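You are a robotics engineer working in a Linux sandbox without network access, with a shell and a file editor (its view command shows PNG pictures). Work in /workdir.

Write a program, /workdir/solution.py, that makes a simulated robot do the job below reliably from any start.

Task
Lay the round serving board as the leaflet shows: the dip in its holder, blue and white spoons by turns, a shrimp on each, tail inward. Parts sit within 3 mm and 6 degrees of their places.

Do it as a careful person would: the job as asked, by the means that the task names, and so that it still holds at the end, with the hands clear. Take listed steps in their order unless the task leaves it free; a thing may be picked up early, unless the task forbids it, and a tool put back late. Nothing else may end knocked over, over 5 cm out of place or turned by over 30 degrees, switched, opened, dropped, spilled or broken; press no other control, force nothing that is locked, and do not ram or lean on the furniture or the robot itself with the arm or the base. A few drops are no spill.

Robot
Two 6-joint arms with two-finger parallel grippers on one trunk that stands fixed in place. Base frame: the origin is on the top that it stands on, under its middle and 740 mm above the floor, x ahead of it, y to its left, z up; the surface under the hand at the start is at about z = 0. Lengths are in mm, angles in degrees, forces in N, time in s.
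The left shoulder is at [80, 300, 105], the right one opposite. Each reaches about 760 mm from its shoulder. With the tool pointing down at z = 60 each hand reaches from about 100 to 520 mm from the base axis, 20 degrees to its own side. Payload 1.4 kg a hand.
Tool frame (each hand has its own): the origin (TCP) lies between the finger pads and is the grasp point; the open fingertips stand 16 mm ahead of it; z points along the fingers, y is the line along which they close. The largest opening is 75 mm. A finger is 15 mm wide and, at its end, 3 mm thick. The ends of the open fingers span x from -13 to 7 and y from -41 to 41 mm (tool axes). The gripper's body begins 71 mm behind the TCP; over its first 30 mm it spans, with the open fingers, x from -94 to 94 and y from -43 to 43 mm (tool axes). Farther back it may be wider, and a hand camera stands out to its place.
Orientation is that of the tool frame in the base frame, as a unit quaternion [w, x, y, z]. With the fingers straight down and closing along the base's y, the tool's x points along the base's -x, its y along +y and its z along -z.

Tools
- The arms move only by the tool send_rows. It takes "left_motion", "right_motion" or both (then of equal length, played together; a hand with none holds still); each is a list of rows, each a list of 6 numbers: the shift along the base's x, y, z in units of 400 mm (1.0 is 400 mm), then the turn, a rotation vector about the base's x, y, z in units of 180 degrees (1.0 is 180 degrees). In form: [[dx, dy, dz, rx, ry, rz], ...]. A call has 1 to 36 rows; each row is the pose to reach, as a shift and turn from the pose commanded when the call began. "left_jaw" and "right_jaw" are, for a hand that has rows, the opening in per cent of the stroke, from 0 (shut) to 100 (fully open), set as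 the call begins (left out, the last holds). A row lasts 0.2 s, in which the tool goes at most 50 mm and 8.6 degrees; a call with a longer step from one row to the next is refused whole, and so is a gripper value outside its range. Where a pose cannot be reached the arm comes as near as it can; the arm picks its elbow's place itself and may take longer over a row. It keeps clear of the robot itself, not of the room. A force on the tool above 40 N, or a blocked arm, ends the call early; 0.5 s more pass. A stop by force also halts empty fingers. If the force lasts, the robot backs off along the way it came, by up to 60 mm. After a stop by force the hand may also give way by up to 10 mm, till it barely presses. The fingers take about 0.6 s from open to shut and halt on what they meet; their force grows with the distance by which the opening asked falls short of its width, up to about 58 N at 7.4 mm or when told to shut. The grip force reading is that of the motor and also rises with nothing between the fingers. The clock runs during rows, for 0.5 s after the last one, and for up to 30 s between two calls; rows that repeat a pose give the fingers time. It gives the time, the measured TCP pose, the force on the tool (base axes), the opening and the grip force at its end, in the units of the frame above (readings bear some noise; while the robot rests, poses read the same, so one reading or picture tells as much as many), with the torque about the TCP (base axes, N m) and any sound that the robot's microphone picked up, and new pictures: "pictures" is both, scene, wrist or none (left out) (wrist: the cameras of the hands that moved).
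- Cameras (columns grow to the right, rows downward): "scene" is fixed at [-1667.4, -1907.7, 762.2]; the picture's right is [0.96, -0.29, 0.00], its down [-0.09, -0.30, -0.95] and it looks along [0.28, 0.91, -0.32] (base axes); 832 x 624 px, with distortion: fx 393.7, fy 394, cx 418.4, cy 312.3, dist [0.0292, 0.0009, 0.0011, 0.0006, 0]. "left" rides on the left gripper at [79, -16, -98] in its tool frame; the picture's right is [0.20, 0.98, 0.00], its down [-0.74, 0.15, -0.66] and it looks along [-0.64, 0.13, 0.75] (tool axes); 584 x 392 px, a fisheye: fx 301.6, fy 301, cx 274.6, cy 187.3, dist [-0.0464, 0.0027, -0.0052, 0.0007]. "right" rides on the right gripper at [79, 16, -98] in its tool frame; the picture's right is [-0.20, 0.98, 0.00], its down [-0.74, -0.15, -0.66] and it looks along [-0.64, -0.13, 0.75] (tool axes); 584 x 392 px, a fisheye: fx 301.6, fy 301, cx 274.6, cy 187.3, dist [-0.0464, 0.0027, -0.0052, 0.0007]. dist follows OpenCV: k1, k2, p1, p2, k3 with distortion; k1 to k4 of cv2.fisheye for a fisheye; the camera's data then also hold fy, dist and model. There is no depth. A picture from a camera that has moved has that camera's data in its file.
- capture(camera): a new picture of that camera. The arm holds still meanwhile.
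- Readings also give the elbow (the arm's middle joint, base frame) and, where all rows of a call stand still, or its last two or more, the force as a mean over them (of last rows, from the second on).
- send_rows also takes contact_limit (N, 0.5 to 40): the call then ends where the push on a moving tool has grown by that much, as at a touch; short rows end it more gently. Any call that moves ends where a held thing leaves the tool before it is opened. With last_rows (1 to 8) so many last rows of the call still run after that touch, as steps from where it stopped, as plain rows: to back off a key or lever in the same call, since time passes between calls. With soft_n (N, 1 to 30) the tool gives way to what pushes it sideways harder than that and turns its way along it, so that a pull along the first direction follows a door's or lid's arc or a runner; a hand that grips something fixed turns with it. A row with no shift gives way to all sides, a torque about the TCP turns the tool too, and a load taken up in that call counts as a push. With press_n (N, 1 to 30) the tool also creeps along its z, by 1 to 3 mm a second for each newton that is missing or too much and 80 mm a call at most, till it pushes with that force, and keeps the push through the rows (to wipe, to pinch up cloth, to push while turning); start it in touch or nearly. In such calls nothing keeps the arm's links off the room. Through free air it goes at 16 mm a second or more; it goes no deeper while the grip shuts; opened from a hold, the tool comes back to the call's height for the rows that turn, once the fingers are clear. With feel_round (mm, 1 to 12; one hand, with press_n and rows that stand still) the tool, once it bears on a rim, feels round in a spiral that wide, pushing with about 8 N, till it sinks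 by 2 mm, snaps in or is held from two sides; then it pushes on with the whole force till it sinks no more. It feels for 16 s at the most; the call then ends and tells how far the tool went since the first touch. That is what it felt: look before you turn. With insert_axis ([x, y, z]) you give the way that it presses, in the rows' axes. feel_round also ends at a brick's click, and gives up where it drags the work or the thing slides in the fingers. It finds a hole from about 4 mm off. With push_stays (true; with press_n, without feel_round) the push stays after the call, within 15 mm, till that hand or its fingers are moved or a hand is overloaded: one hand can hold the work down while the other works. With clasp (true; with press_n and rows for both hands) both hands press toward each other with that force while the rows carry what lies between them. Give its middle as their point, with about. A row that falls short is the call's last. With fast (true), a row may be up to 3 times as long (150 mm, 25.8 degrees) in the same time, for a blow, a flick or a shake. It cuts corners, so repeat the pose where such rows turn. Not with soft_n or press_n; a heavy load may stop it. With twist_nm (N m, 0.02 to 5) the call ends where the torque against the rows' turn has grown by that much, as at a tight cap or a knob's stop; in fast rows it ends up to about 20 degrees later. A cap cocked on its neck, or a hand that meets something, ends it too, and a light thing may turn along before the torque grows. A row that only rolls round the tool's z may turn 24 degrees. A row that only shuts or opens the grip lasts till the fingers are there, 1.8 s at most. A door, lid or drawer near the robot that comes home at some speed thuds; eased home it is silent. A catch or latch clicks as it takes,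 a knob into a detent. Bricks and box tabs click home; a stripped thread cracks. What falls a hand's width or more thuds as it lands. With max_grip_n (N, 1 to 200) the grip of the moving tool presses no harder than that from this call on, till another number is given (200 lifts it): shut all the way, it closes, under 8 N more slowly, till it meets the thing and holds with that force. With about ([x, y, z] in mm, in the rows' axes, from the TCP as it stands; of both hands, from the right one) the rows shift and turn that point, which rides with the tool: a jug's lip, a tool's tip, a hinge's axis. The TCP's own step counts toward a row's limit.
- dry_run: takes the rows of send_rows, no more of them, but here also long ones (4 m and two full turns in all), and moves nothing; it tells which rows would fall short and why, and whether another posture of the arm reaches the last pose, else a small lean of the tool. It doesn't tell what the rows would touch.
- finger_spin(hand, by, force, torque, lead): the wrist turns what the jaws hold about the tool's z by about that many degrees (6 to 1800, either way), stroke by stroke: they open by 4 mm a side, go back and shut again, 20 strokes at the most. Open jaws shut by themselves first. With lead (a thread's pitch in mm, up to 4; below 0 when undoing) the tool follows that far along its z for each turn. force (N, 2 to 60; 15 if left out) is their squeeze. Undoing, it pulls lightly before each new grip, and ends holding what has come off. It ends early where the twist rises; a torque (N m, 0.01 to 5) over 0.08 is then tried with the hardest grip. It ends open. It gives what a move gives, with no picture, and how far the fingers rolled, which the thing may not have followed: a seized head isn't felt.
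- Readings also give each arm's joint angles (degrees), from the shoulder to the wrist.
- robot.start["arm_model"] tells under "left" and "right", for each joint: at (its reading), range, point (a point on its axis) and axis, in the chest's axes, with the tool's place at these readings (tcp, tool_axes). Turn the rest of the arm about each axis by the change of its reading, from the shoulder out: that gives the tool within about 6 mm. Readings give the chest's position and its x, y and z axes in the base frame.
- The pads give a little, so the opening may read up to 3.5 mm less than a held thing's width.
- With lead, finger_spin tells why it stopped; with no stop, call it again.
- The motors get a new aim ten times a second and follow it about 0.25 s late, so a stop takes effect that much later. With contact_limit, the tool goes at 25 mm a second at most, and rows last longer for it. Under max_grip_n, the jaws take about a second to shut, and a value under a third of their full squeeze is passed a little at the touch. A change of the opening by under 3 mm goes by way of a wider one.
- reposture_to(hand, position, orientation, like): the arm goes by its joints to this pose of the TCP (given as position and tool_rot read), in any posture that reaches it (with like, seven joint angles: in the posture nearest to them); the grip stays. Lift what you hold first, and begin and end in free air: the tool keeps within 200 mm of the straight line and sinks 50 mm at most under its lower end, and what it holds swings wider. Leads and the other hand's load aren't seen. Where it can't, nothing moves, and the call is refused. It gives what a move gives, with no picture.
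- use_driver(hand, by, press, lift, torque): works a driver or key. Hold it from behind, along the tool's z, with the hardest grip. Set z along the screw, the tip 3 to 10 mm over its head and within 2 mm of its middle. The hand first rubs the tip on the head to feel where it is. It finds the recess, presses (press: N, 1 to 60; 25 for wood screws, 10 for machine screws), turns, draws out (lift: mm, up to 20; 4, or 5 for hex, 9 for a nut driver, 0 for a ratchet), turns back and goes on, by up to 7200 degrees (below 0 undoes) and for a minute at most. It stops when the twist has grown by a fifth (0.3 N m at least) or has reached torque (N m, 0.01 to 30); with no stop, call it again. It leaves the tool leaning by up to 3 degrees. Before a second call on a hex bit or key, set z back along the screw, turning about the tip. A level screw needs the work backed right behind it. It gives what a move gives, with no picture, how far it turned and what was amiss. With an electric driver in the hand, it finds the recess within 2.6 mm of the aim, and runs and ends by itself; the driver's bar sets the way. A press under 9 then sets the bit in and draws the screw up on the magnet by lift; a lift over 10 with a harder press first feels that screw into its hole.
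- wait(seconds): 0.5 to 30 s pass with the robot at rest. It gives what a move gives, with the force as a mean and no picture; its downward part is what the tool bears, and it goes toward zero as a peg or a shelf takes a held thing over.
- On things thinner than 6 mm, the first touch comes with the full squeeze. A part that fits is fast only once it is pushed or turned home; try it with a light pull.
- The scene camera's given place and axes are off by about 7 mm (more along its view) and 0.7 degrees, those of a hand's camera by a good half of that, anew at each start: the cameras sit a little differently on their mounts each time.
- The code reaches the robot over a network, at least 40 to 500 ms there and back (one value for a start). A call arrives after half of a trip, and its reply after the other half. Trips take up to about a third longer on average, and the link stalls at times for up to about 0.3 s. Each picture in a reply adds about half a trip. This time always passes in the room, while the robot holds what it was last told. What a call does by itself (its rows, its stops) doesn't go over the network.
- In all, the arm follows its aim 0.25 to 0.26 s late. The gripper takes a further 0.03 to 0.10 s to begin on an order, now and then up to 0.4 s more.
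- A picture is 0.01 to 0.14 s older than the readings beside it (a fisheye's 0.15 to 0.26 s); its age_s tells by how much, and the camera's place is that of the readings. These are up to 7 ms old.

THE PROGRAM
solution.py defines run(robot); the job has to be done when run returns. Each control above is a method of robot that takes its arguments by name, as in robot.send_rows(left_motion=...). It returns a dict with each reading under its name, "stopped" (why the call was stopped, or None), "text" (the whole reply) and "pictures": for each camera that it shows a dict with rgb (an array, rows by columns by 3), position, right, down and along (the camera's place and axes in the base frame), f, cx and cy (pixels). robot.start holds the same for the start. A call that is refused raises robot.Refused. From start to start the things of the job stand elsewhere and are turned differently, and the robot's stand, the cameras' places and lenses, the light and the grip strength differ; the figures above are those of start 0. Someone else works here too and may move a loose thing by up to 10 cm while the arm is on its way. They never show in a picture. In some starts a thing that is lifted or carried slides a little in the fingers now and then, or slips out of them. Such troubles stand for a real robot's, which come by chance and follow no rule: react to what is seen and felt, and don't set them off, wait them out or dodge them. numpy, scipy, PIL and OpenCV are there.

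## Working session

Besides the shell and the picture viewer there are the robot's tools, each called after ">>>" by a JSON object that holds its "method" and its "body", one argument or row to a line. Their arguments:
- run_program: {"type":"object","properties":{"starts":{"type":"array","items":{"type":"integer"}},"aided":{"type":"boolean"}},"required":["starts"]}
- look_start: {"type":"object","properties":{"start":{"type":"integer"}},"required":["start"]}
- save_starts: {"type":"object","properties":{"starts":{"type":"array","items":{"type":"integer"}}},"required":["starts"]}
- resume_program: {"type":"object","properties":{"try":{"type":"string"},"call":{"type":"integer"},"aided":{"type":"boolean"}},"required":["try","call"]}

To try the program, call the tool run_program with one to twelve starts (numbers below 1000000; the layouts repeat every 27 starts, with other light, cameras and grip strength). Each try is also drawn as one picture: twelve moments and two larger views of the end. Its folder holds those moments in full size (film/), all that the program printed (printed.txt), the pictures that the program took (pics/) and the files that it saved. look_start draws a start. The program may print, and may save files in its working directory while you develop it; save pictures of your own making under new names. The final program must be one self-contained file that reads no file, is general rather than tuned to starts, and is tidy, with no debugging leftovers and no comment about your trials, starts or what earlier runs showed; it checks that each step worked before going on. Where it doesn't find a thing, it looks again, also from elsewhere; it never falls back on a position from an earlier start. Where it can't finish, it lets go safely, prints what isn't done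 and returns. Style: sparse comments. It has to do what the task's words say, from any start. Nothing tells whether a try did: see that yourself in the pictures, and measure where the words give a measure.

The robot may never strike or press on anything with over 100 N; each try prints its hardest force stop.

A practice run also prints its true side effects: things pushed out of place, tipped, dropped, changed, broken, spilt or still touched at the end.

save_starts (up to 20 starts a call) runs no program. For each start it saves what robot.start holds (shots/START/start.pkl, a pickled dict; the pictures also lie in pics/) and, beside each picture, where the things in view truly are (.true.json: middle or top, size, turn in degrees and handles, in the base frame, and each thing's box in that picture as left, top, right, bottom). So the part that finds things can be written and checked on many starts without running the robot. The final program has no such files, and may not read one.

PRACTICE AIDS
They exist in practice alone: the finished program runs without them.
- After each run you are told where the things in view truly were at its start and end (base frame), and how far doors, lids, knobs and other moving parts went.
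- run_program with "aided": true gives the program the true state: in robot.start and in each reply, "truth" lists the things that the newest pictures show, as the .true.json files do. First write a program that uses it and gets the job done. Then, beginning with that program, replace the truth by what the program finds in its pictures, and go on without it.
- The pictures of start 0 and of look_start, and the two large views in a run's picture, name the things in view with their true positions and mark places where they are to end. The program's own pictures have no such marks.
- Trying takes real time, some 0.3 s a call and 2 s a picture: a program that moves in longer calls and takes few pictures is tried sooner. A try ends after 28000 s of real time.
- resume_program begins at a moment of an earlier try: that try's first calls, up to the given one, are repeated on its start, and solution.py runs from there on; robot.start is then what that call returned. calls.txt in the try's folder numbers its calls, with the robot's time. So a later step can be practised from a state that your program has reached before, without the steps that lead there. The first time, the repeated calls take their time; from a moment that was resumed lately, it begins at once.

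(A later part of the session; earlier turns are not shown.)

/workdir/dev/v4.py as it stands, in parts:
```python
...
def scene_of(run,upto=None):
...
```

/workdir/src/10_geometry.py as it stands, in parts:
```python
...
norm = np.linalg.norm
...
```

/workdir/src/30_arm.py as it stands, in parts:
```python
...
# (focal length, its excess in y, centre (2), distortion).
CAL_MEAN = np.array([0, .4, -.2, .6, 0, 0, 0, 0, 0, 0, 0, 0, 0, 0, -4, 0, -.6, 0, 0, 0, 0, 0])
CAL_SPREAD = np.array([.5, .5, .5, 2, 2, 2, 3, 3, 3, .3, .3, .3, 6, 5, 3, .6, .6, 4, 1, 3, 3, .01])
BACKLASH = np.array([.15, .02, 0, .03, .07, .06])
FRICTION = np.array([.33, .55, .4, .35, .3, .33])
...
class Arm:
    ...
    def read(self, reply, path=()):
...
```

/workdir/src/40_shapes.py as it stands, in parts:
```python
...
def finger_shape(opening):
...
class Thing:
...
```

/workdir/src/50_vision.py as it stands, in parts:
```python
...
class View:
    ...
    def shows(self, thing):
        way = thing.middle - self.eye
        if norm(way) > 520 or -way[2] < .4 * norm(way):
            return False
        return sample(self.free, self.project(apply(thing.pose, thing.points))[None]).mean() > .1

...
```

```bash
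cd /workdir && cat src/60_plan.py src/70_scene.py
```

```text
# Room to move in

POLE = np.vstack([beads((0, 0, 0, 53), (0, 0, 36, 55), 4), beads((0, 0, 55, 48), (0, 0, 90, 36), 3),
                  beads((0, 0, 105, 20), (-150, 0, 555, 20), 30)])
FOOT = np.vstack([beads((0, 0, -105, 43), (0, 0, -60, 42), 5), beads((0, 0, -40, 38), (0, 0, 0, 38), 3)])


def gap(balls, others):
    (centres, radii), (other_centres, other_radii) = balls, others
    squares = ((centres**2).sum(-1)[..., None] + (other_centres**2).sum(-1)[..., None, :]
               - 2 * centres @ np.swapaxes(other_centres, -1, -2))
    return (np.sqrt(abs(squares)) - radii[:, None] - other_radii).min((-1, -2))


def joined(groups):
    return np.concatenate([g[0] for g in groups], -2), np.concatenate([g[1] for g in groups])


class Space:
    """What an arm has to keep clear of: things, clutter, the table and the robot."""

    def __init__(self, things, clutter, postures):
        self.tree = cKDTree(np.vstack([apply(t.pose, skin(t.kind)) for t in things] + [clutter]))
        self.postures = postures

    def room(self, arm, q, opening, load=None):
        """Clearance at these joint angles, negative also beyond the joints' range."""
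        within = joint_room(q) > 1.5
        room = np.full(len(q), -99.0)
        if not within.any():
            return room
        upper, fore, wrist, hand = arm.balls(q[within], opening)
        if load is not None:
            hand = joined([hand, (apply(arm.tool(q[within]), load), np.full(len(load), 2.0))])
        moving = joined([fore, wrist, hand])
        fixed = [(POLE[:, :3], POLE[:, 3])] + [(apply(a.base(), FOOT[:, :3]), FOOT[:, 3]) for a in self.postures]
        for other, posture in self.postures.items():
            if other is not arm:
                fixed += [(c[::2], r[::2] + 12) for c, r in other.balls(posture, STROKE)]
        things = self.tree.query(moving[0], distance_upper_bound=65)[0]
        room[within] = np.min([(np.minimum(things, moving[0][..., 2]) - moving[1]).min(-1),
                               gap(moving, joined(fixed)) - 3, gap(hand, upper) - 3], 0)
        return np.minimum(room, 25)

    def route(self, arm, goal, load=None):
        """A dense joint path to the goal. With a load, the tool turns only about the vertical."""
        ends = np.array([arm.aim, goal])
        a, b = (to_polar(inv(arm.foot) @ tool) for tool in arm.tool(ends))
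        top = max(a[2], b[2])
        paths = [] if load is not None else [np.linspace(*ends, 40)]
        for radius, rise in itertools.product((None, 300, 240, 380, 190), (None, 0, 30, 60)):
            first, last = a.copy(), b.copy()
            if rise is not None:
                first[2] = last[2] = top + rise
            if radius is not None:
                first[1] = last[1] = radius
            polar = np.vstack([np.linspace(a, first, 8), np.linspace(first, last, 30), np.linspace(last, b, 8)])
            paths.append(arm.solve(arm.foot @ from_polar(polar)))
        if load is None:
            first, last = (np.r_[end[0], REST[1:]] for end in ends)
            paths.append(np.vstack([np.linspace(*pair, 20) for pair in ((ends[0], first), (first, last), (last, goal))]))
        spare = self.room(arm, ends, arm.opening, load) - 1
        options = []
        for path in paths:
            room = self.room(arm, path, arm.opening, load)
            away = abs(np.nan_to_num(path)[:, None] - ends).max(2)
            lack = (np.minimum((spare + 1.5 * away).min(1), 16) - room).max()
            if lack <= 0:
                return path
            options.append((lack, path))
        lack, path = min(options, key=lambda option: option[0])
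        if lack > 10:
            raise Trouble(f"the {arm.side} arm has no clear way")
        return path


# Grasps

PARKED = 90
WIDTH = {"holder": 56.5, "dip": 48.0, "blue spoon": 44.0, "white spoon": 44.0, "shrimp": 26.5}
# Height of the gripped spot on the part, and how far the fingers reach past it.
BITE = {"holder": (24, 14), "dip": (38, 8), "blue spoon": (18, 9), "white spoon": (18, 9), "shrimp": (0, 6)}
FINGERTIP = 13.0
HOVER = 60.0


def parked(arm):
    return np.r_[PARKED * arm.sign, REST[1:]]


def gape(kind, askew=False):
    return min(WIDTH[kind] + (14 if kind == "shrimp" else 20) + 30 * askew, 70 if askew else STROKE)


@functools.cache
def grasps(kind, askew=False):
    """Tool poses in the part's frame, and what each costs. Those askew only serve to fetch it."""
    height, past = BITE[kind]
    flips, leans = ((0,) if kind in ROUND else (0, 180)), ((-14, 0, 14) if kind == "shrimp" else (0,))
    if askew:
        flips, leans, past = np.add.outer(flips, (-55, -42, -28, -14, 0, 14, 28, 42, 55)).ravel(), (-9, 0, 9), past - 2
    flip, lean, pitch = corners(flips, leans, np.arange(-40, 41, 8)).T
    poses = shift(z=height) @ turn(2, flip) @ turn(0, lean) @ turn(1, pitch) @ DOWN @ shift(2, 0, past - FINGERTIP)
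    return poses, ((pitch + 4) / 24)**2 + (lean / 12)**2 + (wrap(flip, 180) / 20)**2


def raised(arm, tool, rise=HOVER):
    """Poses above the given ones, drawn in where the arm would otherwise be too short."""
    inward = unit((arm.foot[:3, 3] - tool[..., :3, 3]) * (1, 1, 0))
    best = None
    for back in (40, 25, 12, 0):
        pose = shift(*np.moveaxis((back * inward + (0, 0, HOVER)) * rise / HOVER, -1, 0)) @ tool
        within = joint_room(arm.solve(pose)) > 3
        best = pose if best is None else np.where(within[..., None, None], pose, best)
    return best


def effort(space, arm, tools, opening):
    """What it costs to stand at these tool poses and to come down on them; inf if it can't be done."""
    shape, tools = tools.shape[:-2], tools.reshape(-1, 4, 4)
    cost = np.full(len(tools), np.inf)
    q = arm.solve(tools)
    at = np.flatnonzero(joint_room(q) > 3)
    room = space.room(arm, q[at], opening)
    at, room = at[room > 1.5], room[room > 1.5]
    above = arm.solve(raised(arm, tools[at]))
    for part in (.35, 1):
        room = np.minimum(room, space.room(arm, q[at] + part * (above - q[at]), opening))
    stops = np.minimum(joint_room(q[at]), joint_room(above))
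    cost[at] = np.where(room > 1.5, 4 / np.maximum(room, 1) + 4 / np.maximum(stops, 1), np.inf)
    return cost.reshape(shape)


def stances(space, arm, kind, pose, grips, opening):
    """For each grip on a part at this pose: the cheapest tool pose, and its cost."""
    spins = turn(2, np.arange(0, 360, 15) if kind in ROUND else [0])
    tools = pose @ spins[:, None] @ grips
    cost = effort(space, arm, tools, opening)
    return tools[cost.argmin(0), np.arange(len(grips))], cost.min(0)


def vantages(space, arm, place, distance, count, random):
    """Postures, as unlike as may be, from which the camera looks down on the place."""
    yaw, pitch, roll, right, down, far = random.uniform(
        (-115, -35, -25, -.4, -.42, .9), (115, 25, 25, .4, -.15, 1.6), (8000, 6)).T
    way = place - arm.foot[:3, 3]
    tools = turn(2, bearing(way[1], way[0]) + yaw) @ turn(1, pitch) @ turn(0, roll) @ DOWN
    cameras = tools @ arm.camera_mount()
    rays = np.einsum("nij,nj->ni", cameras[:, :3, :3], unit(np.c_[right, down, np.ones(len(far))]))
    tools[:, :3, 3] = place - rays * distance * far[:, None] - cameras[:, :3, 3]
    q = arm.solve(tools)
    at = np.flatnonzero((joint_room(q) > 5) & (tools[:, 2, 3] > 110) & (rays[:, 2] < -.5))[:700]
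    at = at[space.room(arm, q[at], STROKE) > 22]
    if not len(at):
        return []
    q, sharpness = q[at], rays[at, 2]**2 / far[at]**2
    poses = np.array([arm.tool(q, arm.cal + .01 * step) for step in np.eye(18, len(arm.cal), -1) * CAL_SPREAD])
    slopes = ((poses[1:] - poses[0])[..., :3, :] * (200, 200, 200, 1)).reshape(17, len(q), 12) / .01
    gains = np.einsum("ink,jnk,n->nij", slopes, slopes, sharpness)
    chosen, fresh = [], np.ones(len(q), bool)
    while len(chosen) < count and fresh.any():
        chosen.append((np.linalg.slogdet(np.eye(17) + gains[chosen].sum(0) + gains)[1] * fresh).argmax())
        fresh &= norm(q - q[chosen[-1]], axis=1) > 28
    tour, left = [arm.aim], list(q[chosen])
    while left:
        tour.append(left.pop(np.argmin([norm(posture - tour[-1]) for posture in left])))
    return tour[1:]


# Getting to know the table

COUNT = {"holder": 1, "dip": 1, "blue spoon": 3, "white spoon": 3, "shrimp": 6}
SWEEP = np.array([
    (0, -25, 22, 83, 0, 0), (-35, -25, 30, 80, 0, 15), (-70, -22, 22, 83, 10, 0),
    (-100, -25, 30, 83, 0, 0), (-60, 8, -12, 83, -10, -20), (-22, 10, -15, 80, 12, 15),
    (22, 10, -15, 80, -12, -15), (60, 8, -12, 83, 10, 20), (100, -25, 30, 83, 0, 0),
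    (70, -22, 22, 83, -10, 0), (35, -25, 30, 80, 0, -15)])
FOUND = .62


class Scene:
    def __init__(self, robot):
        self.arms = [Arm(robot, side) for side in ("left", "right")]
        self.board, self.parts, self.leaflets = None, [], []
        self.bare = np.ones(TABLE.shape[:2])
        self.random = np.random.default_rng(0)

    def of(self, kind):
        return [part for part in self.parts if part.kind == kind]

    def space(self, without=None):
        things = [t for t in [self.board, *self.parts, *self.leaflets] if t is not None]
        strange = TABLE[::3, ::3][cv2.blur(self.bare, (5, 5))[::3, ::3] < .2]
        strange = strange[strange[:, 0] > 150]
        if things:
            known = cKDTree(np.vstack([apply(t.pose, skin(t.kind)[::4]) for t in things])[:, :2])
            strange = strange[known.query(strange[:, :2])[0] > 170]
        clutter = np.vstack([strange + (0, 0, height) for height in (15, 40, 65, 90)])
        return Space([t for t in things if t is not without], clutter, {arm: parked(arm) for arm in self.arms})

    def follow(self, arm, path, pace=1.0, **options):
        return drive({arm: paced(path, 42 * pace, 7.8 * pace)}, **options)

    def travel(self, arm, goal, without=None, load=None, opening=None):
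        space = self.space(without)
        for other in self.arms:
            if other is not arm and abs(other.aim - parked(other)).max() > 3:
                self.follow(other, space.route(other, parked(other)))
        self.follow(arm, space.route(arm, goal, load), opening=opening)

    def glide(self, arm, tool, pace=.4, **options):
        start = arm.tool(arm.aim)
        line = np.array([nudge(start, part * between(start, tool)) for part in np.linspace(0, 1, 12)])
        path = arm.solve(line)
        if joint_room(path[1:]).min() < -1:
            raise Trouble(f"the {arm.side} arm is too short")
        return self.follow(arm, np.vstack([arm.aim, path[1:]]), pace, **options)

    def look(self, arm):
        reply = drive({arm: [arm.aim]}, pictures="wrist")
        view = View(arm, reply["pictures"][arm.side])
        view.mask(self.blocking(arm))
        return view

    def blocking(self, arm):
        other = self.arms[arm is self.arms[0]]
        return [(POLE[:, :3], POLE[:, 3]), *other.balls(other.q, other.opening)]

    def look_at(self, arm, place, distance, count):
        views = []
        for posture in vantages(self.space(), arm, place, distance, count, self.random):
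            with contextlib.suppress(Trouble):
                self.travel(arm, posture, opening=STROKE)
                views.append(self.look(arm))
        return views

    def sweep(self):
        """Looks round with both arms; learns each camera's grey and its place on the hand."""
        views, blocking = [], []
        for posture in SWEEP:
            paths = {arm: paced(np.linspace(arm.aim, posture, 40)) for arm in self.arms}
            reply = drive({arm: [*path, posture, posture] for arm, path in paths.items()}, STROKE, pictures="wrist")
            views += [View(arm, reply["pictures"][arm.side]) for arm in self.arms]
            blocking += [self.blocking(arm) for arm in self.arms]
        drive({arm: paced(np.linspace(arm.aim, parked(arm), 40)) for arm in self.arms})
        for arm in self.arms:
            learn_camera([view for view in views if view.arm is arm])
        for view, balls in zip(views, blocking):
            view.update()
            view.mask(balls)
        return views

    def spot_board(self, views):
        for place in patches(views, TABLE, "board")[:6]:
            for view in sorted(views, key=lambda view: -view.clearness(place, BOARD_RADIUS))[:3]:
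                pose = board_in(view, shift(*place) @ turn(2, np.arange(0, 60, 6)))
                if pose is not None:
                    return shift(*pose[:2, 3]) @ turn(2, yaw_of(pose))
        return None

    def chart(self, views):
        self.bare = top_view(views, TABLE, "table", 0)[1]
        self.leaflets = find_leaflets(self.bare, views)

    def survey(self):
        views = self.sweep()
        self.chart(views)
        for _ in self.roam(views, np.array([300.0, 0, 0]), 2):
            pose = self.spot_board(views)
            if pose is not None:
                break
        else:
            raise Trouble("the board is not to be seen")
        self.board = Thing("board", pose)
        for arm in self.arms:
            views += self.look_at(arm, self.board.middle, 260, 8)
        calibrate(views, self.board, self.arms)
        for _ in range(2):
            for kind in COUNT:
                self.find(views, kind)
            adjust(views, {t: lying(t) for t in [self.board, *self.parts]}, arms=self.arms)
        self.chart(views)
        for kind in COUNT:
            if len(self.of(kind)) < COUNT[kind]:
                self.search(kind, np.mean([t.middle for t in self.of(kind) or [self.board]], 0), views)
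        adjust(views, {t: lying(t) for t in [self.board, *self.parts]}, (3, 2), self.arms)
        self.chart(views)
        note('survey', self, views)

    def find(self, views, kind):
        """Adds the parts of this kind that the views show. Returns places worth a closer look."""
        doubtful = []
        if len(self.of(kind)) == COUNT[kind] or not views:
            return doubtful
        for place in patches(views, TABLE, kind)[:25]:
            if any(norm(part.pose[:2, 3] - place[:2]) < 18 for part in self.of(kind)):
                continue
            thing, score = recognise(views, kind, place)
            if score < .35 or any(apart(part.pose, thing.pose) < 22 for part in self.of(kind)):
                continue
            if score < FOUND:
                doubtful.append((-score, *thing.middle))
                continue
            self.parts.append(thing)
            if len(self.of(kind)) == COUNT[kind]:
                break
        return [np.array(entry[1:]) for entry in sorted(doubtful)]

    def roam(self, views, around, enough, hints=()):
        """Adds views of the hinted places, then of all that are not yet seen well, nearest first."""
        grid = corners(np.arange(20, 600, 140), np.arange(-840, 841, 140), [15])
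        grid = sorted(grid, key=lambda place: norm(place - around))
        visited = []
        while True:
            yield
            unseen = (p for p in grid if max((view.clearness(p, 70) for view in views), default=0) < enough)
            place = next((p for p in itertools.chain(hints, unseen) if all(norm(p - v) > 30 for v in visited)), None)
            if place is None:
                return
            visited.append(place)
            arm = min(self.arms, key=lambda arm: norm(arm.foot[:3, 3] - place))
            if norm(arm.foot[:2, 3] - place[:2]) < 680:
                views += self.look_at(arm, place, 220, 2)

    def search(self, kind, around, views):
        hints = [] if views else [around]
        for _ in self.roam(views, around, .3, hints):
            hints[:] = self.find(views, kind)[:2] or hints
            if len(self.of(kind)) == COUNT[kind]:
                return


def learn_camera(views):
    arm = views[0].arm
    pixels = np.vstack([view.rgb[10:150:6, 120:430:6].reshape(-1, 3) for view in views])
    grey = np.percentile(pixels, 30, axis=0)
    for bounds in [((-.9, -.2, -.25), (.4, .16, .2), (.1, .1, .1))] * 2 + [COLOURS["table"]]:
        grey = np.median(pixels[likeness(tones(pixels / grey), np.array(bounds)) > .5], 0)
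    arm.grey = grey.astype(np.float32)
    mean = copy.copy(views[0])
    mean.rgb = np.mean([view.rgb for view in views], 0)
    mean.free = mean.free * (np.arange(len(mean.free)) < 270)[:, None]
    fingers = Thing("hand", mean.tool, finger_shape(STROKE))
    adjust([mean], {fingers: np.array([8, 8, 8, .3, .3, .3])}, (24, 12, 6, 3, 2, 2), slack=RIGID)
    arm.mount = inv(fingers.pose) @ mean.pose


def calibrate(views, board, arms):
    """Calibrates the arms on the board: roughly by its pose in each view, then by its edges."""
    poses = [(view, board_in(view, [board.pose])) for view in views if view.shows(board)]
    poses = [(view, inv(view.pose) @ pose) for view, pose in poses if pose is not None]

    def unpack(x):
        return dict(zip(arms, CAL_MEAN + x[3:].reshape(2, -1) * CAL_SPREAD)), nudge(board.pose, [*x[:2], 0, 0, 0, x[2]])

    def misses(x):
        cal, pose = unpack(x)
        return np.concatenate([x[3:]] + [
            between(pose, v.arm.tool(v.q, cal[v.arm]) @ v.arm.camera_mount(cal[v.arm]) @ seen) / (2, 2, 2, 1, 1, 1)
            for v, seen in poses])

    cal, board.pose = unpack(least_squares(misses, np.zeros(3 + 2 * len(CAL_MEAN)), loss="soft_l1", max_nfev=15).x)
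    for arm in arms:
        arm.cal = cal[arm]
    for view in views:
        view.update()
    adjust(views, {board: lying(board)}, (8, 4, 2), arms)
```

```bash
cd /workdir && for f in lg v1 v2 v4 notes rec ex7 p1 t1 j6; do echo "=== $f"; cat dev/$f.py; done
```

```text
=== lg
import pickle,cv2,numpy as np,glob,sys,time
sys.path.insert(0,'/workdir/dev')
from util import mont
np.set_printoptions(precision=2,suppress=True,linewidth=200)
def load(run,decode=True):
    L=[];f=open(f'/workdir/runs/{run}/log.pkl','rb')
    while True:
        try: n,k,r=pickle.load(f)
        except Exception: break
        if decode:
            for p in (r.get('pictures') or {}).values(): p['rgb']=cv2.imdecode(p['rgb'],1)
        L.append((n,k,r))
    return L
def source(pat='*'):
    g={}
    for f in sorted(glob.glob(f'/workdir/src/{pat}.py')): exec(compile(open(f).read(),f,'exec'),g)
    return g
=== v1
from lg import *
globals().update(source('[1-5]0*'))
class R: pass
def views_of(L):
    r=R();r.start=L[0][2];arms=[Arm(r,s) for s in('left','right')];V=[]
    for n,k,rep in L:
        for a in arms: a.read(rep)
        for a in arms:
            if a.side in (rep.get('pictures') or {}):
                v=View(a,rep['pictures'][a.side]);o=arms[a is arms[0]];v.other=(o,o.q.copy());V.append(v)
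    return arms,V
def setup(arms,V):
    out=[]
    for a in arms:
        W=[v for v in V if v.arm is a]
        import copy
        m=copy.copy(W[0]);m.rgb=np.mean([v.rgb for v in W],0)
        px=np.concatenate([v.rgb[10:150:6,120:430:6].reshape(-1,3) for v in W]);g=np.percentile(px,30,axis=0)
        for it in range(4):
            a.grey=g.astype(np.float32);g=np.median(px[likeness(tones(px/g),np.array(COLOURS['table']))>.5],0)
        m.free[270:]=0
        F=Thing('hand',m.tool,finger_shape(75));S=adjust([m],{F:np.array([8,8,8,.3,.3,.3])},(20,12,6,3,2,2),slack=np.full(6,1e-3))
        a.mount=inv(F.pose)@m.pose
        print(a.side,a.grey,between(np.eye(4),inv(m.tool)@F.pose),round(S[0].quality,2),S[0].count)
        for v in W+[m]: v.update();v.mask()
        out.append(np.clip(m.rgb*(1+.6*(1-m.free[...,None])*[1,0,0])*1.3,0,255).astype(np.uint8))
    return out
if __name__=='__main__':
    ims=[]
    for s in range(27,39):
        arms,V=views_of(load('011_start%d'%s));ims+=setup(arms,V)
    mont(ims[:6],3,.9)
=== v2
from v1 import *
KIND={'board':'board','blue tasting':'blue spoon','white tasting':'white spoon','shrimp':'shrimp','holder':'holder','dip cup':'dip'}
def truth_things(T):
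    o=[]
    for t in T:
        for key,kind in KIND.items():
            if key in t['name']:
                off={'blue spoon':-25.5,'white spoon':-25.5,'shrimp':14.5}.get(kind,0)
                P=shift(*t['centre'][:2],t['foot_top_z'][0]+REST_HEIGHT.get(kind,0))@turn(2,t['yaw'])@shift(off)
                if not any(x.kind==kind and apart(x.pose,P)<10 for x in o): o.append(Thing(kind,P));o[-1].true=P.copy();o[-1].t=t
    return o
def overlay(v,things,sc=2):
    im=cv2.resize(np.clip(v.rgb,0,255).astype(np.uint8),None,fx=sc,fy=sc,interpolation=cv2.INTER_CUBIC)
    for t in things:
        if v.shows(t):
            for u in outline(v,t)[1]: cv2.circle(im,np.round(u*sc+(sc-1)/2).astype(int),1,(0,255,0),-1)
            S=Sight(v,t,3)
            if S.count:
                for u in S.edges: cv2.circle(im,np.round(u*sc+(sc-1)/2).astype(int),1,(255,0,255),-1)
    return im
def calibrated(run):
    L=load(run);arms,V=views_of(L);setup(arms,V)
    T=truth_things([t for n,k,r in L for t in r.get('truth',[])]);B=[t for t in T if t.kind=='board'][0]
    good=[]
    for v in V:
        if v.shows(B):
            b=Thing('board',B.pose);sc=align(v,b,evidence_for(v,'board'),36)
            if sc>.3:
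                S=adjust([v],{b:np.array([30,30,30,4,4,10])},(8,5,3,2),slack=np.full(6,1e-3))
                if S and S[0].quality>.7: good.append((v,B.pose@inv(b.pose)@v.pose))
    for a in arms:
        W=[(v,p) for v,p in good if v.arm is a];w=np.repeat([1/2,1/.5],3)
        A=np.vstack([v.slope*w[:,None] for v,p in W]+[np.diag(1/CAL_SPREAD)]);b=np.concatenate([between(v.pose,p)*w for v,p in W]+[np.zeros(17)])
        a.cal=a.cal+np.linalg.lstsq(A,b,rcond=None)[0];print(a.side,len(W),end=' ')
    for v in V: v.update()
    t0=time.time();S=adjust(V,{t:lying(t) if t is not B else np.full(6,.05) for t in T},(10,6,3,2),arms=arms)
    print(run,len(T),'%.1f s'%(time.time()-t0))
    return arms,V,T,S
if __name__=='__main__':
    import v1,collections;v1.print=lambda *a:0
    E=collections.defaultdict(list);Q=collections.defaultdict(list);C=collections.defaultdict(list);cal=[];sl=[]
    rng=np.random.default_rng(0)
    for s in range(27,39):
        arms,V,T,S=calibrated('011_start%d'%s);cal+=[a.cal for a in arms];sl+=[v.slack for v in V]
        for t in T: E[t.kind].append(between(np.eye(4),inv(t.true)@t.pose)[[0,1,5]])
        for x in S:
            if x.share>.6: Q[x.thing.kind].append(x.quality)
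            if x.share>.6 and norm(x.view.eye-x.thing.middle)<380:
                v,t=x.view,x.thing;tone=tones(v.rgb/v.arm.grey)
                P,u,n,b=outline(v,t)
                for c in {c for c,_ in t.shape}:
                    own=(b==COLOURS[c]).all((1,2))
                    for d,nm in((-2.5,'in'),(3,'out')):
                        px=(u+d*n)[own][None]
                        if px.size: C[t.kind+' '+c+' '+nm].append(sample(tone,px)[0][sample(v.free,px)[0]>.99])
                if t.kind=='dip':
                    px=v.project(apply(t.pose,ring(10,10,35)))[None];C['dip top'].append(sample(tone,px)[0][sample(v.free,px)[0]>.99])
                if t.kind=='board':
                    px=v.project(apply(t.pose,SEAT_RIMS[0]+5*SEAT_RIMS[1]))[None];C['seat'].append(sample(tone,px)[0][sample(v.free,px)[0]>.99])
    for k in E: e=np.array(E[k]);print(k,len(e),np.median(e,0),e.std(0),abs(e).max(0),'quality',np.percentile(Q[k],[2,10,50]))
    print(np.mean(cal,0),np.std(cal,0),np.std(sl,0),sep='\n')
    C={k:np.vstack(c) for k,c in C.items()};pickle.dump(C,open('col.pkl','wb'))
    for k in sorted(C): print('%-24s'%k,*np.percentile(C[k],[1,10,50,90,99],axis=0).T)
=== v4
from lg import *
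G=source('[1-7]0*');globals().update(G)
import v2;v2.Thing=Thing
from v2 import truth_things
class R: pass
def scene_of(run,upto=None):
    L=load(run);r=R();r.start=L[0][2];S=Scene(r);V=[];B=[]
    upto=upto or int(open(f'/workdir/runs/{run}/notes.txt').read()[1:].split()[0])
    for i,(n,k,rep) in enumerate(L[1:upto+1],1):
        for a in S.arms:
            if a.side+'_motion' in k:
                P=links(a.aim)[3];rows=joints_for(np.array([nudge(P,np.array(x)*np.repeat([400,180],3)) for x in k[a.side+'_motion']]))
                a.read(rep,rows);a.aim=a.q.copy() if rep['stopped'] else rows[-1]
        for a in S.arms:
            if a.side in (rep.get('pictures') or {}): v=View(a,rep['pictures'][a.side]);v.i=i;v.truth=rep.get('truth');V.append(v);B.append(S.blocking(a))
    for a in S.arms: learn_camera([v for v in V[:22] if v.arm is a])
    for v,b in zip(V,B): v.update();v.mask(b)
    return S,V,L
def fingers(views):
    mean=copy.copy(views[0]);mean.slack=mean.slack*0;mean.update();mean.rgb=np.mean([v.rgb for v in views],0);mean.free=np.ones_like(mean.free);mean.free[270:]=0
    F=Thing('hand',mean.tool,finger_shape(75));adjust([mean],{F:np.array([8,8,8,.01,.01,.01])},(12,6,3,2,2),slack=RIGID);return (inv(mean.tool)@F.pose)[:3,3]
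if __name__=='__main__':
  for s in (39,40,46,53):
    S,V,L=scene_of('012_start%d'%s);S.board=Thing('board',S.spot_board(V));calibrate(V,S.board,S.arms)
    for rnd in range(2):
        sg=adjust(V,{t:lying(t) for t in [S.board]+S.parts},(6,3,2,2),S.arms)
        print(s,S.board.pose[:3,3],'slack',np.std([v.slack for v in V[22:]],0))
        for a in S.arms: print('  ',a.cal[:17].round(1),a.cal[17:]*[1,1,1,1,100],fingers([v for v in V if v.arm is a]))
        for k in COUNT: S.find(V,k)
    pickle.dump(([(a.cal,a.mount,a.grey) for a in S.arms],[v.slack for v in V],[(t.kind,t.pose) for t in [S.board]+S.parts]),open('s%d.pkl'%s,'wb'))
=== notes


np.set_printoptions(precision=1, suppress=True, linewidth=200)
_KIND={'board':'board','blue tasting':'blue spoon','white tasting':'white spoon','shrimp':'shrimp','holder':'holder','dip cup':'dip'}
_NF=None
def say(*a):
    global _NF
    _NF=_NF or open('notes.txt','w')
    print('[%d %.0fs]'%(_R.n,_R.last.get('time_s',0)),*[round(float(x),2) if isinstance(x,(float,np.floating)) else x for x in a],file=_NF,flush=True)
def versus(t,T=None):
    T=[x for x in (T or _R.last.get('truth') or []) if any(k in x['name'] and v==t.kind for k,v in _KIND.items())]
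    if not T: return ''
    x=min(T,key=lambda x:norm(np.array(x['centre'])-t.middle))
    return 'est-true %s yaw %.1f tilt %.1f/%s z %s'%((t.middle-x['centre'])@turn(2,yaw_of(t.pose))[:3,:3],0 if t.kind in ROUND else wrap(yaw_of(t.pose)-x['yaw'],60 if t.kind=='board' else 360),tilt_of(t.pose),x['tilt'],x['foot_top_z'])
def note(what,*a):
    if what=='survey':
        s,views=a;say('survey',len(views),'views',[(l.pose[:2,3],round(float(l.score),2)) for l in s.leaflets])
        for arm in s.arms: say(arm.side,arm.cal)
        for t in [s.board]+s.parts: say('  ',t.kind,t.pose[:3,3],yaw_of(t.pose),versus(t,_R.seen))
        _pk.dump([(x.cal,x.mount,x.grey) for x in s.arms],open('cal.pkl','wb'))
    else: say(what,*[versus(x) if isinstance(x,Thing) else x for x in a])
=== rec


import pickle as _pk, time as _tm
class _Rec:
    def __init__(s, robot):
        s._r = robot; s.start = robot.start; s.Refused = robot.Refused; s.t0 = _tm.time(); s.n = s.np = 0
        s.seen = []; s.last = robot.start; s.f = open('log.pkl', 'wb'); s.put('start', {}, robot.start)
    def put(s, name, kw, r):
        r = dict(r); s.seen += r.get('truth') or []
        if r.get('pictures'):
            s.np += len(r['pictures'])
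            r['pictures'] = {c: {**p, 'rgb': cv2.imencode('.png', p['rgb'], [cv2.IMWRITE_PNG_COMPRESSION, 1])[1]} for c, p in r['pictures'].items()}
        _pk.dump((name, kw, r), s.f); s.f.flush()
    def __getattr__(s, name):
        def call(**kw):
            r = getattr(s._r, name)(**kw); s.n += 1; s.last = r; s.put(name, kw, r); return r
        return call
_run = run
def run(robot):
    global _R
    _R = _Rec(robot)
    try: _run(_R)
    finally: print('real %.0f s, cpu %.0f s, %d pics' % (_tm.time() - _R.t0, _tm.process_time(), _R.np))
=== ex7
def settle_fb(S,arm,target,n=6):
    goal=arm.solve(target);o=[]
    for _ in range(n):
        o.append(norm(between(arm.tool(),target)[:3]))
        miss=goal-arm.q-arm.play;lead=arm.aim-arm.q;sg=np.sign(miss)
        same=lead*sg>.5*FRICTION
        aim=np.where(abs(miss)<.07,arm.aim-.3*lead,np.where(same,arm.aim+miss,goal+(FRICTION+BACKLASH)*sg))
        drive({arm:[aim]})
    o.append(norm(between(arm.tool(),target)[:3]));return np.array(o)
def settle_ilc(S,arm,target,n=4):
    goal=arm.solve(target);o=[];off=None
    d=goal-arm.solve(shift(z=8)@target);d=np.where(abs(d)<1.2,np.sign(d+1e-9)*1.2,d);off=np.sign(d)*(FRICTION+BACKLASH)
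    for _ in range(n):
        back=goal-d-np.sign(d)*FRICTION
        drive({arm:[back,back,back,(back+goal+off)/2,goal+off,goal+off]})
        miss=goal-arm.q-arm.play;off=off+miss;o.append(norm(between(arm.tool(),target)[:3]))
    return np.array(o)
def run(robot):
    S=Scene(robot);S.survey()
    for kind in COUNT:
        opts=[]
        for t in S.of(kind):
            sp=S.space(t)
            for arm in S.arms:
                g,c=grasps(kind);tools,cost=stances(sp,arm,kind,t.pose,g,gape(kind));k=(cost+c).argmin();opts.append(((cost+c)[k],t,arm,tools[k]))
        c,t,arm,tool=min(opts,key=lambda o:o[0]);note(kind,arm.side,c,tilt_of(tool@DOWN))
        if c>99: continue
        G=inv(t.pose)@tool
        S.travel(arm,arm.solve(raised(arm,tool)),opening=gape(kind));v=S.look(arm);p0=t.pose
        s=adjust([v],{t:np.array([5,5,1,.2,.2,3*(kind not in ROUND)+.01])},slack=RIGID);note(' hover',agreement(s),between(p0,t.pose),t)
        tool=t.pose@G
        S.glide(arm,shift(z=45)@tool);note(' fb',settle_fb(S,arm,shift(z=45)@tool),'ilc',settle_ilc(S,arm,shift(z=45)@tool))
        S.glide(arm,tool);note(' down',between(arm.tool(),tool),settle_fb(S,arm,tool,3))
        r=drive({arm:[arm.aim]*2},0,max_grip_n=4.5 if kind=='shrimp' else 15);note(' grip',arm.opening,r[arm.side+'_gripper_force'],between(arm.tool(),tool))
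        v=S.look(arm);p0=t.pose
        s=adjust([v],{t:np.array([3,3,1,1,1,3*(kind not in ROUND)+.01])},(8,4,2),slack=RIGID);note(' closed',arm.opening,agreement(s),s[0].share,between(tool@inv(G),tool@inv(v.tool)@t.pose),t)
        held=inv(v.tool)@t.pose
        S.glide(arm,raised(arm,tool));v=S.look(arm);t.pose=p0=v.tool@held
        s=adjust([v],{t:np.array([2,2,2,3,5,3*(kind not in ROUND)+.01])},(8,4,2),slack=RIGID);note(' lifted',arm.opening,agreement(s),s[0].share,between(np.eye(4),inv(p0)@t.pose),t)
        S.glide(arm,shift(z=1)@tool);drive({arm:[arm.aim]*2},gape(kind));S.glide(arm,raised(arm,tool));v=S.look(arm);t.pose=tool@held
        s=adjust([v],{t:np.array([5,5,1,.2,.2,3*(kind not in ROUND)+.01])},slack=RIGID);note(' back',agreement(s),t)
    arm=min(S.arms,key=lambda a:abs(apart(a.foot,S.board.pose)-300));w=S.board.middle-arm.foot[:3,3]
    tool=shift(*S.board.pose[:2,3],23+13)@turn(2,bearing(w[1],w[0]))@shift(50)@DOWN
    S.travel(arm,arm.solve(raised(arm,tool)),opening=20);S.glide(arm,shift(z=10)@tool);o=[]
    for z in range(8,-13,-2):
        r=S.glide(arm,shift(z=z)@tool);o.append(arm.tool()[2,3]-23)
    note('touch',np.array(o));S.glide(arm,raised(arm,tool))
=== p1
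from v2 import *
globals().update(source('[1-6]0*'))
import json,v2
v2.Thing=Thing
def layout(s):
    T=json.load(open(glob.glob(f'/workdir/shots/{s}/pics/*left*.true.json')[0]))['things']
    if s<12: T=T+[t for n,k,r in load('011_start%d'%(27+s),False) for t in r['truth']]
    o=truth_things(T);B=[t for t in o if t.kind=='board'][0]
    lf=[t for t in T if 'leaf' in t['name'] and abs(t['centre'][1]-B.pose[1,3])<150]
    o.append(Thing('leaflet',shift(*lf[0]['centre'][:2])@turn(2,lf[0]['yaw']+90)@shift(-90) if lf else shift(510,B.pose[1,3]+30)))
    r=R();r.start=pickle.load(open(f'/workdir/shots/{s}/start.pkl','rb'))
    return [Arm(r,x) for x in('left','right')],o,B
def goal(B,kind,k):
    if kind in ROUND: return B.pose@shift(z=20+4*(kind=='dip'))
    return B.pose@turn(2,60*k)@shift(98,0,20+20*(kind=='shrimp'))
if __name__=='__main__':
  for s in (5,9,16,21,22,25,26):
    arms,T,B=layout(s);post={a:parked(a) for a in arms};t0=time.time();out=[]
    placed=[]
    for kind in ('holder','dip','blue spoon','white spoon','shrimp'):
        parts=[t for t in T if t.kind==kind]
        P=np.array([[stances(sp,a,kind,t.pose,grasps(kind)[0],gape(kind))[1] for a in arms] for t in parts for sp in [Space([x for x in T if x is not t],np.zeros((0,3)),post)]])
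        ks=[0] if kind in ROUND else range(6)
        G=np.array([[stances(sp,a,kind,goal(B,kind,k),grasps(kind)[0],WIDTH[kind]+8)[1] for a in arms] for k in ks for sp in [Space(T+[x for x in placed if apart(x.pose,goal(B,kind,k))>5],np.zeros((0,3)),post)]])
        placed+=[Thing(kind,goal(B,kind,k)) for k in ks]
        D=np.minimum((P[:,None]+G[None]).min((2,3)),99)
        nop=[t.pose[:2,3].round().tolist()+[round(yaw_of(t.pose))] for t,p in zip(parts,P) if p.min()==np.inf];nog=[goal(B,kind,k)[:2,3].round().tolist() for k,g in zip(ks,G) if g.min()==np.inf]
        for t,p in zip(parts,P):
            if p.min()==np.inf:
                sp=Space([x for x in T if x is not t],np.zeros((0,3)),post);g,c=grasps(kind,True)
                for a in arms:
                    cc=stances(sp,a,kind,t.pose,g,gape(kind,True))[1]+c
                    if cc.min()<99: print('   ',a.side,np.isfinite(cc).sum(),cc.min().round(1),Rotation.from_matrix((g[cc.argmin()]@DOWN)[:3,:3]).as_euler('ZXY',degrees=True))
        rel=[int((d[linear_sum_assignment(d)]>98).sum()) for d in ([D[:,::2],D[:,1::2]] if 'spoon' in kind else [D])]
        out.append(kind[:2]+str(rel)+(' NOPICK'+str(nop) if nop else '')+(' NOGOAL'+str(nog) if nog else ''))
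        T=[t for t in T if t.kind!=kind]
    print(s,B.pose[:2,3],*out,'%.0fs'%(time.time()-t0))
=== t1
from lg import *
import sys
g=source('[1-7]0*');globals().update(g)
L=load('011_start%s'%sys.argv[1])
class R:
    start=L[0][2];i=0
    def send_rows(s,**k):
        if k['pictures']!='none': s.i+=1
        return L[s.i][2]
g['note']=lambda *a:0
S=Scene(R())
def la(arm,place,d,n):
    t=time.time();sp=S.space();Q=vantages(sp,arm,place,d,n,S.random);print(arm.side,place,len(Q),round(time.time()-t,1))
    for q in Q:
        p=sp.route(arm,q);print('   ',q.round(0),arm.tool(q)[:3,3].round(0),len(p),len(paced(p)));arm.aim=q
    arm.aim=parked(arm);return []
S.look_at=la
t=time.time();S.survey();print(time.time()-t,len(S.parts),[(l.pose[:2,3],l.score) for l in S.leaflets])
=== j6
from lg import *
globals().update(source('[1-7]0*'))
class R: pass
def replay(run):
    L=load(run,False);r=R();r.start=L[0][2];arms=[Arm(r,s) for s in('left','right')];out=[]
    for i,(n,k,rep) in enumerate(L[1:],1):
        for a in arms:
            if a.side+'_motion' in k:
                P=links(a.aim)[3];rows=joints_for(np.array([nudge(P,np.array(x)*np.repeat([400,180],3)) for x in k[a.side+'_motion']]))
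                q0=a.q;a0=a.aim;a.read(rep,rows);a.aim=a.q.copy() if rep['stopped'] else rows[-1];out.append(dict(i=i,side=a.side,rows=rows,a0=a0,q0=q0,q=a.q,rep=rep,k=k))
    return out
if __name__=='__main__':
  for run,lo,hi in (('012_start39',73,89),('012_start40',154,170)):
    for o in replay(run):
        if lo<=o['i']<=hi: print(o['i'],len(o['rows']),'dcmd',o['rows'][-1]-o['a0'],'dq',o['q']-o['q0'],'lead',o['rows'][-1]-o['q'])
    print(o['q'])
```

View /workdir/start0/pics/000_left.png

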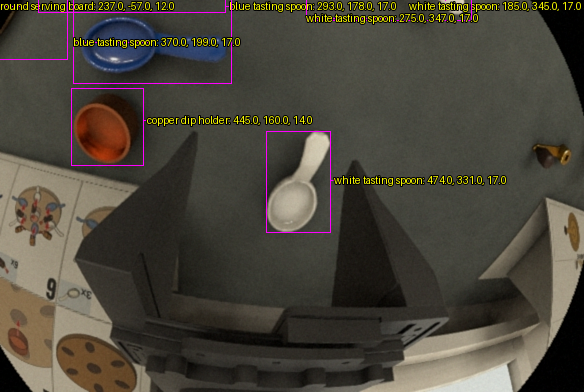

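```bash
cd /workdir/dev && cat > v5.py <<'EOF'
from v4 import *
for s in (39,):
    S,V,L=scene_of('012_start%d'%s)
    for v in V[:2]:
        F=Thing('hand',v.tool,finger_shape(75));way=F.middle-v.eye;print(-way[2]/norm(way))
EOF
python v5.py
```

```text
0.3330196993000816
0.3337590384770552
```

```bash
cd /workdir && python - <<'EOF'
import re
p='src/50_vision.py';s=open(p).read()
s=s.replace('''        if norm(way) > 520 or -way[2] < .4 * norm(way):
            return False''','''        if norm(way) > 520 or -way[2] < .4 * norm(way) and norm(way) > 190:
            return False''')
open(p,'w').write(s)
EOF
cd dev && time python v4.py
```

```text
39 [246.85  33.62   0.  ] slack [0.05 0.03 0.02 0.07 0.08 0.07]
   [ 0.2 -0.   0.   5.2 -0.9  1.4 -0.   0.3  1.5  0.   0.1  0.   7.   2.3 -6.2  0.1 -0.6] [-0.51 -0.12  0.89 -0.12 -0.06] [-0.1  -0.08  1.23]
   [ 0.2  0.6 -0.3  1.8 -0.   1.9 -0.3  0.4  1.4 -0.2 -0.3  0.  -7.  -2.3 -3.8 -0.1 -1. ] [-0.75 -0.37  0.44 -0.46  0.01] [-0.09  0.18  1.09]
39 [247.96  33.84  -0.14] slack [0.07 0.05 0.04 0.09 0.07 0.09]
   [ 0.2  0.2  0.2  5.  -0.7  1.4  0.9  0.1  0.3 -0.   0.3  0.   7.3  2.5 -6.1 -0.1 -0.5] [ 0.04 -0.3   0.85 -0.38 -0.08] [ 0.57 -0.23  0.19]
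   [ 0.1  0.8 -0.   1.3 -0.1  2.   0.5  0.7  0.3 -0.2 -0.3  0.  -7.  -2.4 -3.2 -0.1 -1.1] [-0.45 -0.34  0.64 -0.54 -0.05] [0.6  0.3  0.06]
40 [268.69 129.3   -0.  ] slack [0.04 0.03 0.03 0.06 0.04 0.04]
   [ 0.1  0.3 -0.2 -0.6 -0.4 -1.4  0.3  0.6 -0.3  0.1 -0.2 -0.  -4.6  2.5 -3.7  0.2 -0.8] [-0.53 -0.31  0.87 -0.34 -0.01] [ 0.28  0.25 -0.42]
   [-0.4  0.6  0.   1.4  1.3  3.1  0.3  0.5  0.7 -0.2 -0.1  0.1  4.6 -2.5 -1.3 -0.3 -0.7] [-0.57 -0.22  0.66 -0.48 -0.17] [0.45 0.12 0.38]
40 [269.58 129.05  -0.09] slack [0.06 0.04 0.03 0.08 0.05 0.05]
   [ 0.2  0.5 -0.3 -0.6 -0.4 -1.3  0.5  0.5  0.3  0.  -0.1 -0.  -4.4  2.7 -2.8  0.3 -0.8] [-0.05 -0.46  1.05 -0.34 -0.08] [0.38 0.1  0.24]
   [-0.5  0.6  0.3  1.1  1.2  3.1  0.5  0.7  0.4 -0.3 -0.   0.1  4.3 -2.5 -1.2 -0.2 -0.6] [-0.67 -0.35  0.97 -0.38 -0.1 ] [0.69 0.16 0.03]
46 [ 280.98 -340.86   -0.  ] slack [0.03 0.03 0.02 0.07 0.03 0.04]
   [ 0.5  0.7  0.2  0.9 -1.7  1.7  0.2  0.7  1.2 -0.2  0.   0.   5.1 -0.3 -3.9  0.6 -1.3] [-0.33 -0.2   0.93 -0.84 -0.21] [0.05 0.22 0.76]
   [-0.2  0.1 -0.3 -1.7  0.7  0.5  0.1  0.7  0.9 -0.2 -0.3  0.  -5.1  0.3 -2.6  0.  -0.5] [-0.12 -0.36  1.04 -0.02 -0.04] [0.35 0.11 0.95]
46 [ 281.2  -343.95   -0.07] slack [0.06 0.05 0.03 0.07 0.06 0.08]
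   [ 0.6  1.6 -0.1  0.3 -2.   1.8  1.   0.8  6.3 -0.3  0.1  0.   4.5  3.2  5.9  0.6 -1.6] [-0.23 -0.49  1.41 -0.86 -0.  ] [0.76 0.14 5.94]
   [-0.2  0.2 -0.2 -1.9  0.6  0.6  0.8  0.8  0.5 -0.3 -0.1  0.  -4.9 -2.1 -2.5  0.1 -0.5] [-0.24 -0.29  1.04 -0.69 -0.11] [0.83 0.14 0.28]
53 [323.43 234.31   0.  ] slack [0.04 0.02 0.02 0.07 0.04 0.05]
   [-0.1  0.2 -0.2  3.9 -2.3 -1.8  0.6  0.4  0.9  0.1 -0.1 -0.  12.4  2.  -6.3  0.3 -0.7] [ 0.13 -0.18  0.66 -0.72 -0.11] [0.34 0.14 0.83]
   [  0.8   0.4  -0.6  -0.4  -4.1   5.3  -0.3   0.7   0.4  -0.2  -0.1   0.1 -12.4  -2.   -2.6  -0.2  -0.5] [-0.84 -0.47  1.4  -0.18 -0.08] [ 0.04 -0.06  0.04]
53 [323.81 235.96  -0.1 ] slack [0.09 0.05 0.05 0.16 0.1  0.1 ]
   [ 0.2  0.4 -0.   3.7 -2.2 -1.8  0.8  0.5  1.   0.  -0.1 -0.  12.   2.2 -5.4  0.3 -0.7] [-0.17 -0.34  1.09 -0.6  -0.06] [ 0.63 -0.01  0.83]
   [  0.9   0.7  -0.8  -0.7  -4.2   5.3   0.7   0.5  -0.5  -0.    0.1   0.1 -12.   -2.8  -1.5  -0.2  -0.4] [-0.38 -0.39  0.75 -0.57 -0.06] [ 0.69  0.07 -0.77]
real	1m26.497s
user	1m23.230s
sys	0m2.610s
```

```bash
cd /workdir && python - <<'EOF'
p='src/30_arm.py';s=open(p).read()
a=s.index('CAL_MEAN =');b=s.index('BACKLASH =')
s=s[:a]+'''CAL_MEAN = np.array([0, .4, -.2, .6, 0, 0, .2, .5, .7, 0, 0, 0, 0, 0, -4, 0, -.7, -.45, -.3, .85, -.4, 0])
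CAL_SPREAD = np.array([.5, .5, .5, 2, 2, 2, .4, .4, .4, .3, .3, .3, 6, 5, 2, .4, .4, .5, .2, .6, .6, .002])
'''+s[b:]
open(p,'w').write(s)
EOF
cd dev; cat ex8.py j7.py j8.py; python j8.py | head -60
```

```text
def run(robot):
    arms=[Arm(robot,s) for s in('left','right')];rng=np.random.default_rng(1)
    drive({a:paced(np.linspace(a.aim,REST,40)) for a in arms})
    drive({a:paced(np.linspace(a.aim,np.r_[90*a.sign,REST[1:]],40)) for a in arms})
    for q in ((95,5,8,77,3,20),(100,25,-15,72,-5,-40),(105,45,-42,66,8,30)):
        drive({a:paced(np.linspace(a.aim,np.array(q)*[a.sign,1,1,1,1,1],40)) for a in arms})
        for i in range(170):
            P={}
            for a in arms:
                on=[[1,0,0,1,0,0],[0,0,1,0,1,0],[0,0,0,1,1,1],[0,1,0,0,0,1],[1,1,1,1,1,1]][i%5]
                A=rng.uniform(.2,1,6)*[1.4,2.6,2.2,2.2,1.6,1.6]*rng.choice([-1,1],6)*on
                P[a]=[a.q+A,a.q]
            drive(P)
from j6 import *
for run in('012_start39','012_start40'):
    last=None
    for o in replay(run):
        x=[(t['centre'],t['yaw']) for t in o['rep'].get('truth',[]) if 'leaf' in t['name']]
        if x and x!=last: print(run,o['i'],o['side'],x,o['q'],o['rep'][o['side']+'_position']);last=x
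L=load('012_start39');M=load('012_start40')
mont([L[74][2]['pictures']['right']['rgb'],L[91][2]['pictures']['right']['rgb'],M[95][2]['pictures']['right']['rgb'],L[65][2]['pictures']['left']['rgb'],L[142][2]['pictures']['left']['rgb'],L[168][2]['pictures']['right']['rgb']],3,.9)
from j6 import *
O=replay('013_start11')
for side in('left','right'):
    P=[o for o in O if len(o['rows'])==2 and 4<o['i']<170 and o['side']==side];s=1 if side=='left' else -1
    A=np.array([o['rows'][0]-o['q0'] for o in P])
    a=np.array([o['rep'][side+'_joint angles'] for o in P]).T;D=np.array([-s*a[0],a[1],a[3]-90,a[4],s*(a[5]-90),-s*a[6]]).T
    T=np.array([frame(Rotation.from_quat(o['rep'][side+'_tool_rot'],scalar_first=True),np.array(o['rep'][side+'_position'])-[60,300*s,105]) for o in P])
    print('FK(direct)-pose',np.array([between(x,y) for x,y in zip(links(D)[3],T)]).std(0),'IK(pose)-direct',(joints_for(T)-D).std(0))
    E=np.array([o['rep'][side+'_elbow'] for o in P])-[60,300*s,105];print('elbow',(links(D)[1][:,:3,3]-E).std(0),'chest',np.array([o['rep']['chest position'] for o in P]).std(0))
    for nm,Q in(('direct',D),('pose',joints_for(T)),('fused',np.array([o['q'] for o in P]))):
        d=np.diff(Q,axis=0);z=abs(A[1:])<.05;o=[]
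        for j in range(6):
            k=z[1:,j]&z[:-1,j];o.append('%.3f/%.2f'%(d[z[:,j],j].std(),np.corrcoef(d[1:,j][k],d[:-1,j][k])[0,1]))
        print(side,nm,*o)
FK(direct)-pose [0.18 0.2  0.19 0.06 0.05 0.06] IK(pose)-direct [0.05 0.05 0.06 0.06 0.06 0.05]
elbow [0.35 0.36 0.2 ] chest [0. 0. 0.]
left direct 0.095/-0.18 0.051/-0.54 0.039/-0.40 0.081/nan 0.074/nan 0.063/-0.45
left pose 0.107/-0.19 0.072/-0.52 0.078/-0.44 0.091/nan 0.088/nan 0.100/-0.58
left fused 0.093/-0.12 0.041/-0.48 0.041/-0.30 0.075/nan 0.070/nan 0.062/-0.43
FK(direct)-pose [0.18 0.21 0.18 0.07 0.05 0.06] IK(pose)-direct [0.04 0.06 0.06 0.06 0.05 0.06]
elbow [0.29 0.33 0.35] chest [0. 0. 0.]
right direct 0.107/-0.14 0.054/-0.06 0.053/-0.37 0.077/nan 0.082/nan 0.078/-0.43
right pose 0.104/-0.08 0.072/-0.31 0.073/-0.56 0.116/nan 0.082/nan 0.089/-0.40
right fused 0.101/-0.09 0.052/-0.04 0.045/-0.27 0.076/nan 0.081/nan 0.078/-0.45
numpy/lib/_function_base_impl.py:571: RuntimeWarning: Mean of empty slice.
  avg = a.mean(axis, **keepdims_kw)
numpy/_core/_methods.py:136: RuntimeWarning: invalid value encountered in divide
  ret = um.true_divide(
numpy/lib/_function_base_impl.py:3057: RuntimeWarning: Degrees of freedom <= 0 for slice
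  c = cov(x, y, rowvar, dtype=dtype)
numpy/lib/_function_base_impl.py:2914: RuntimeWarning: divide by zero encountered in divide
  c *= np.true_divide(1, fact)
numpy/lib/_function_base_impl.py:2914: RuntimeWarning: invalid value encountered in multiply
  c *= np.true_divide(1, fact)
```

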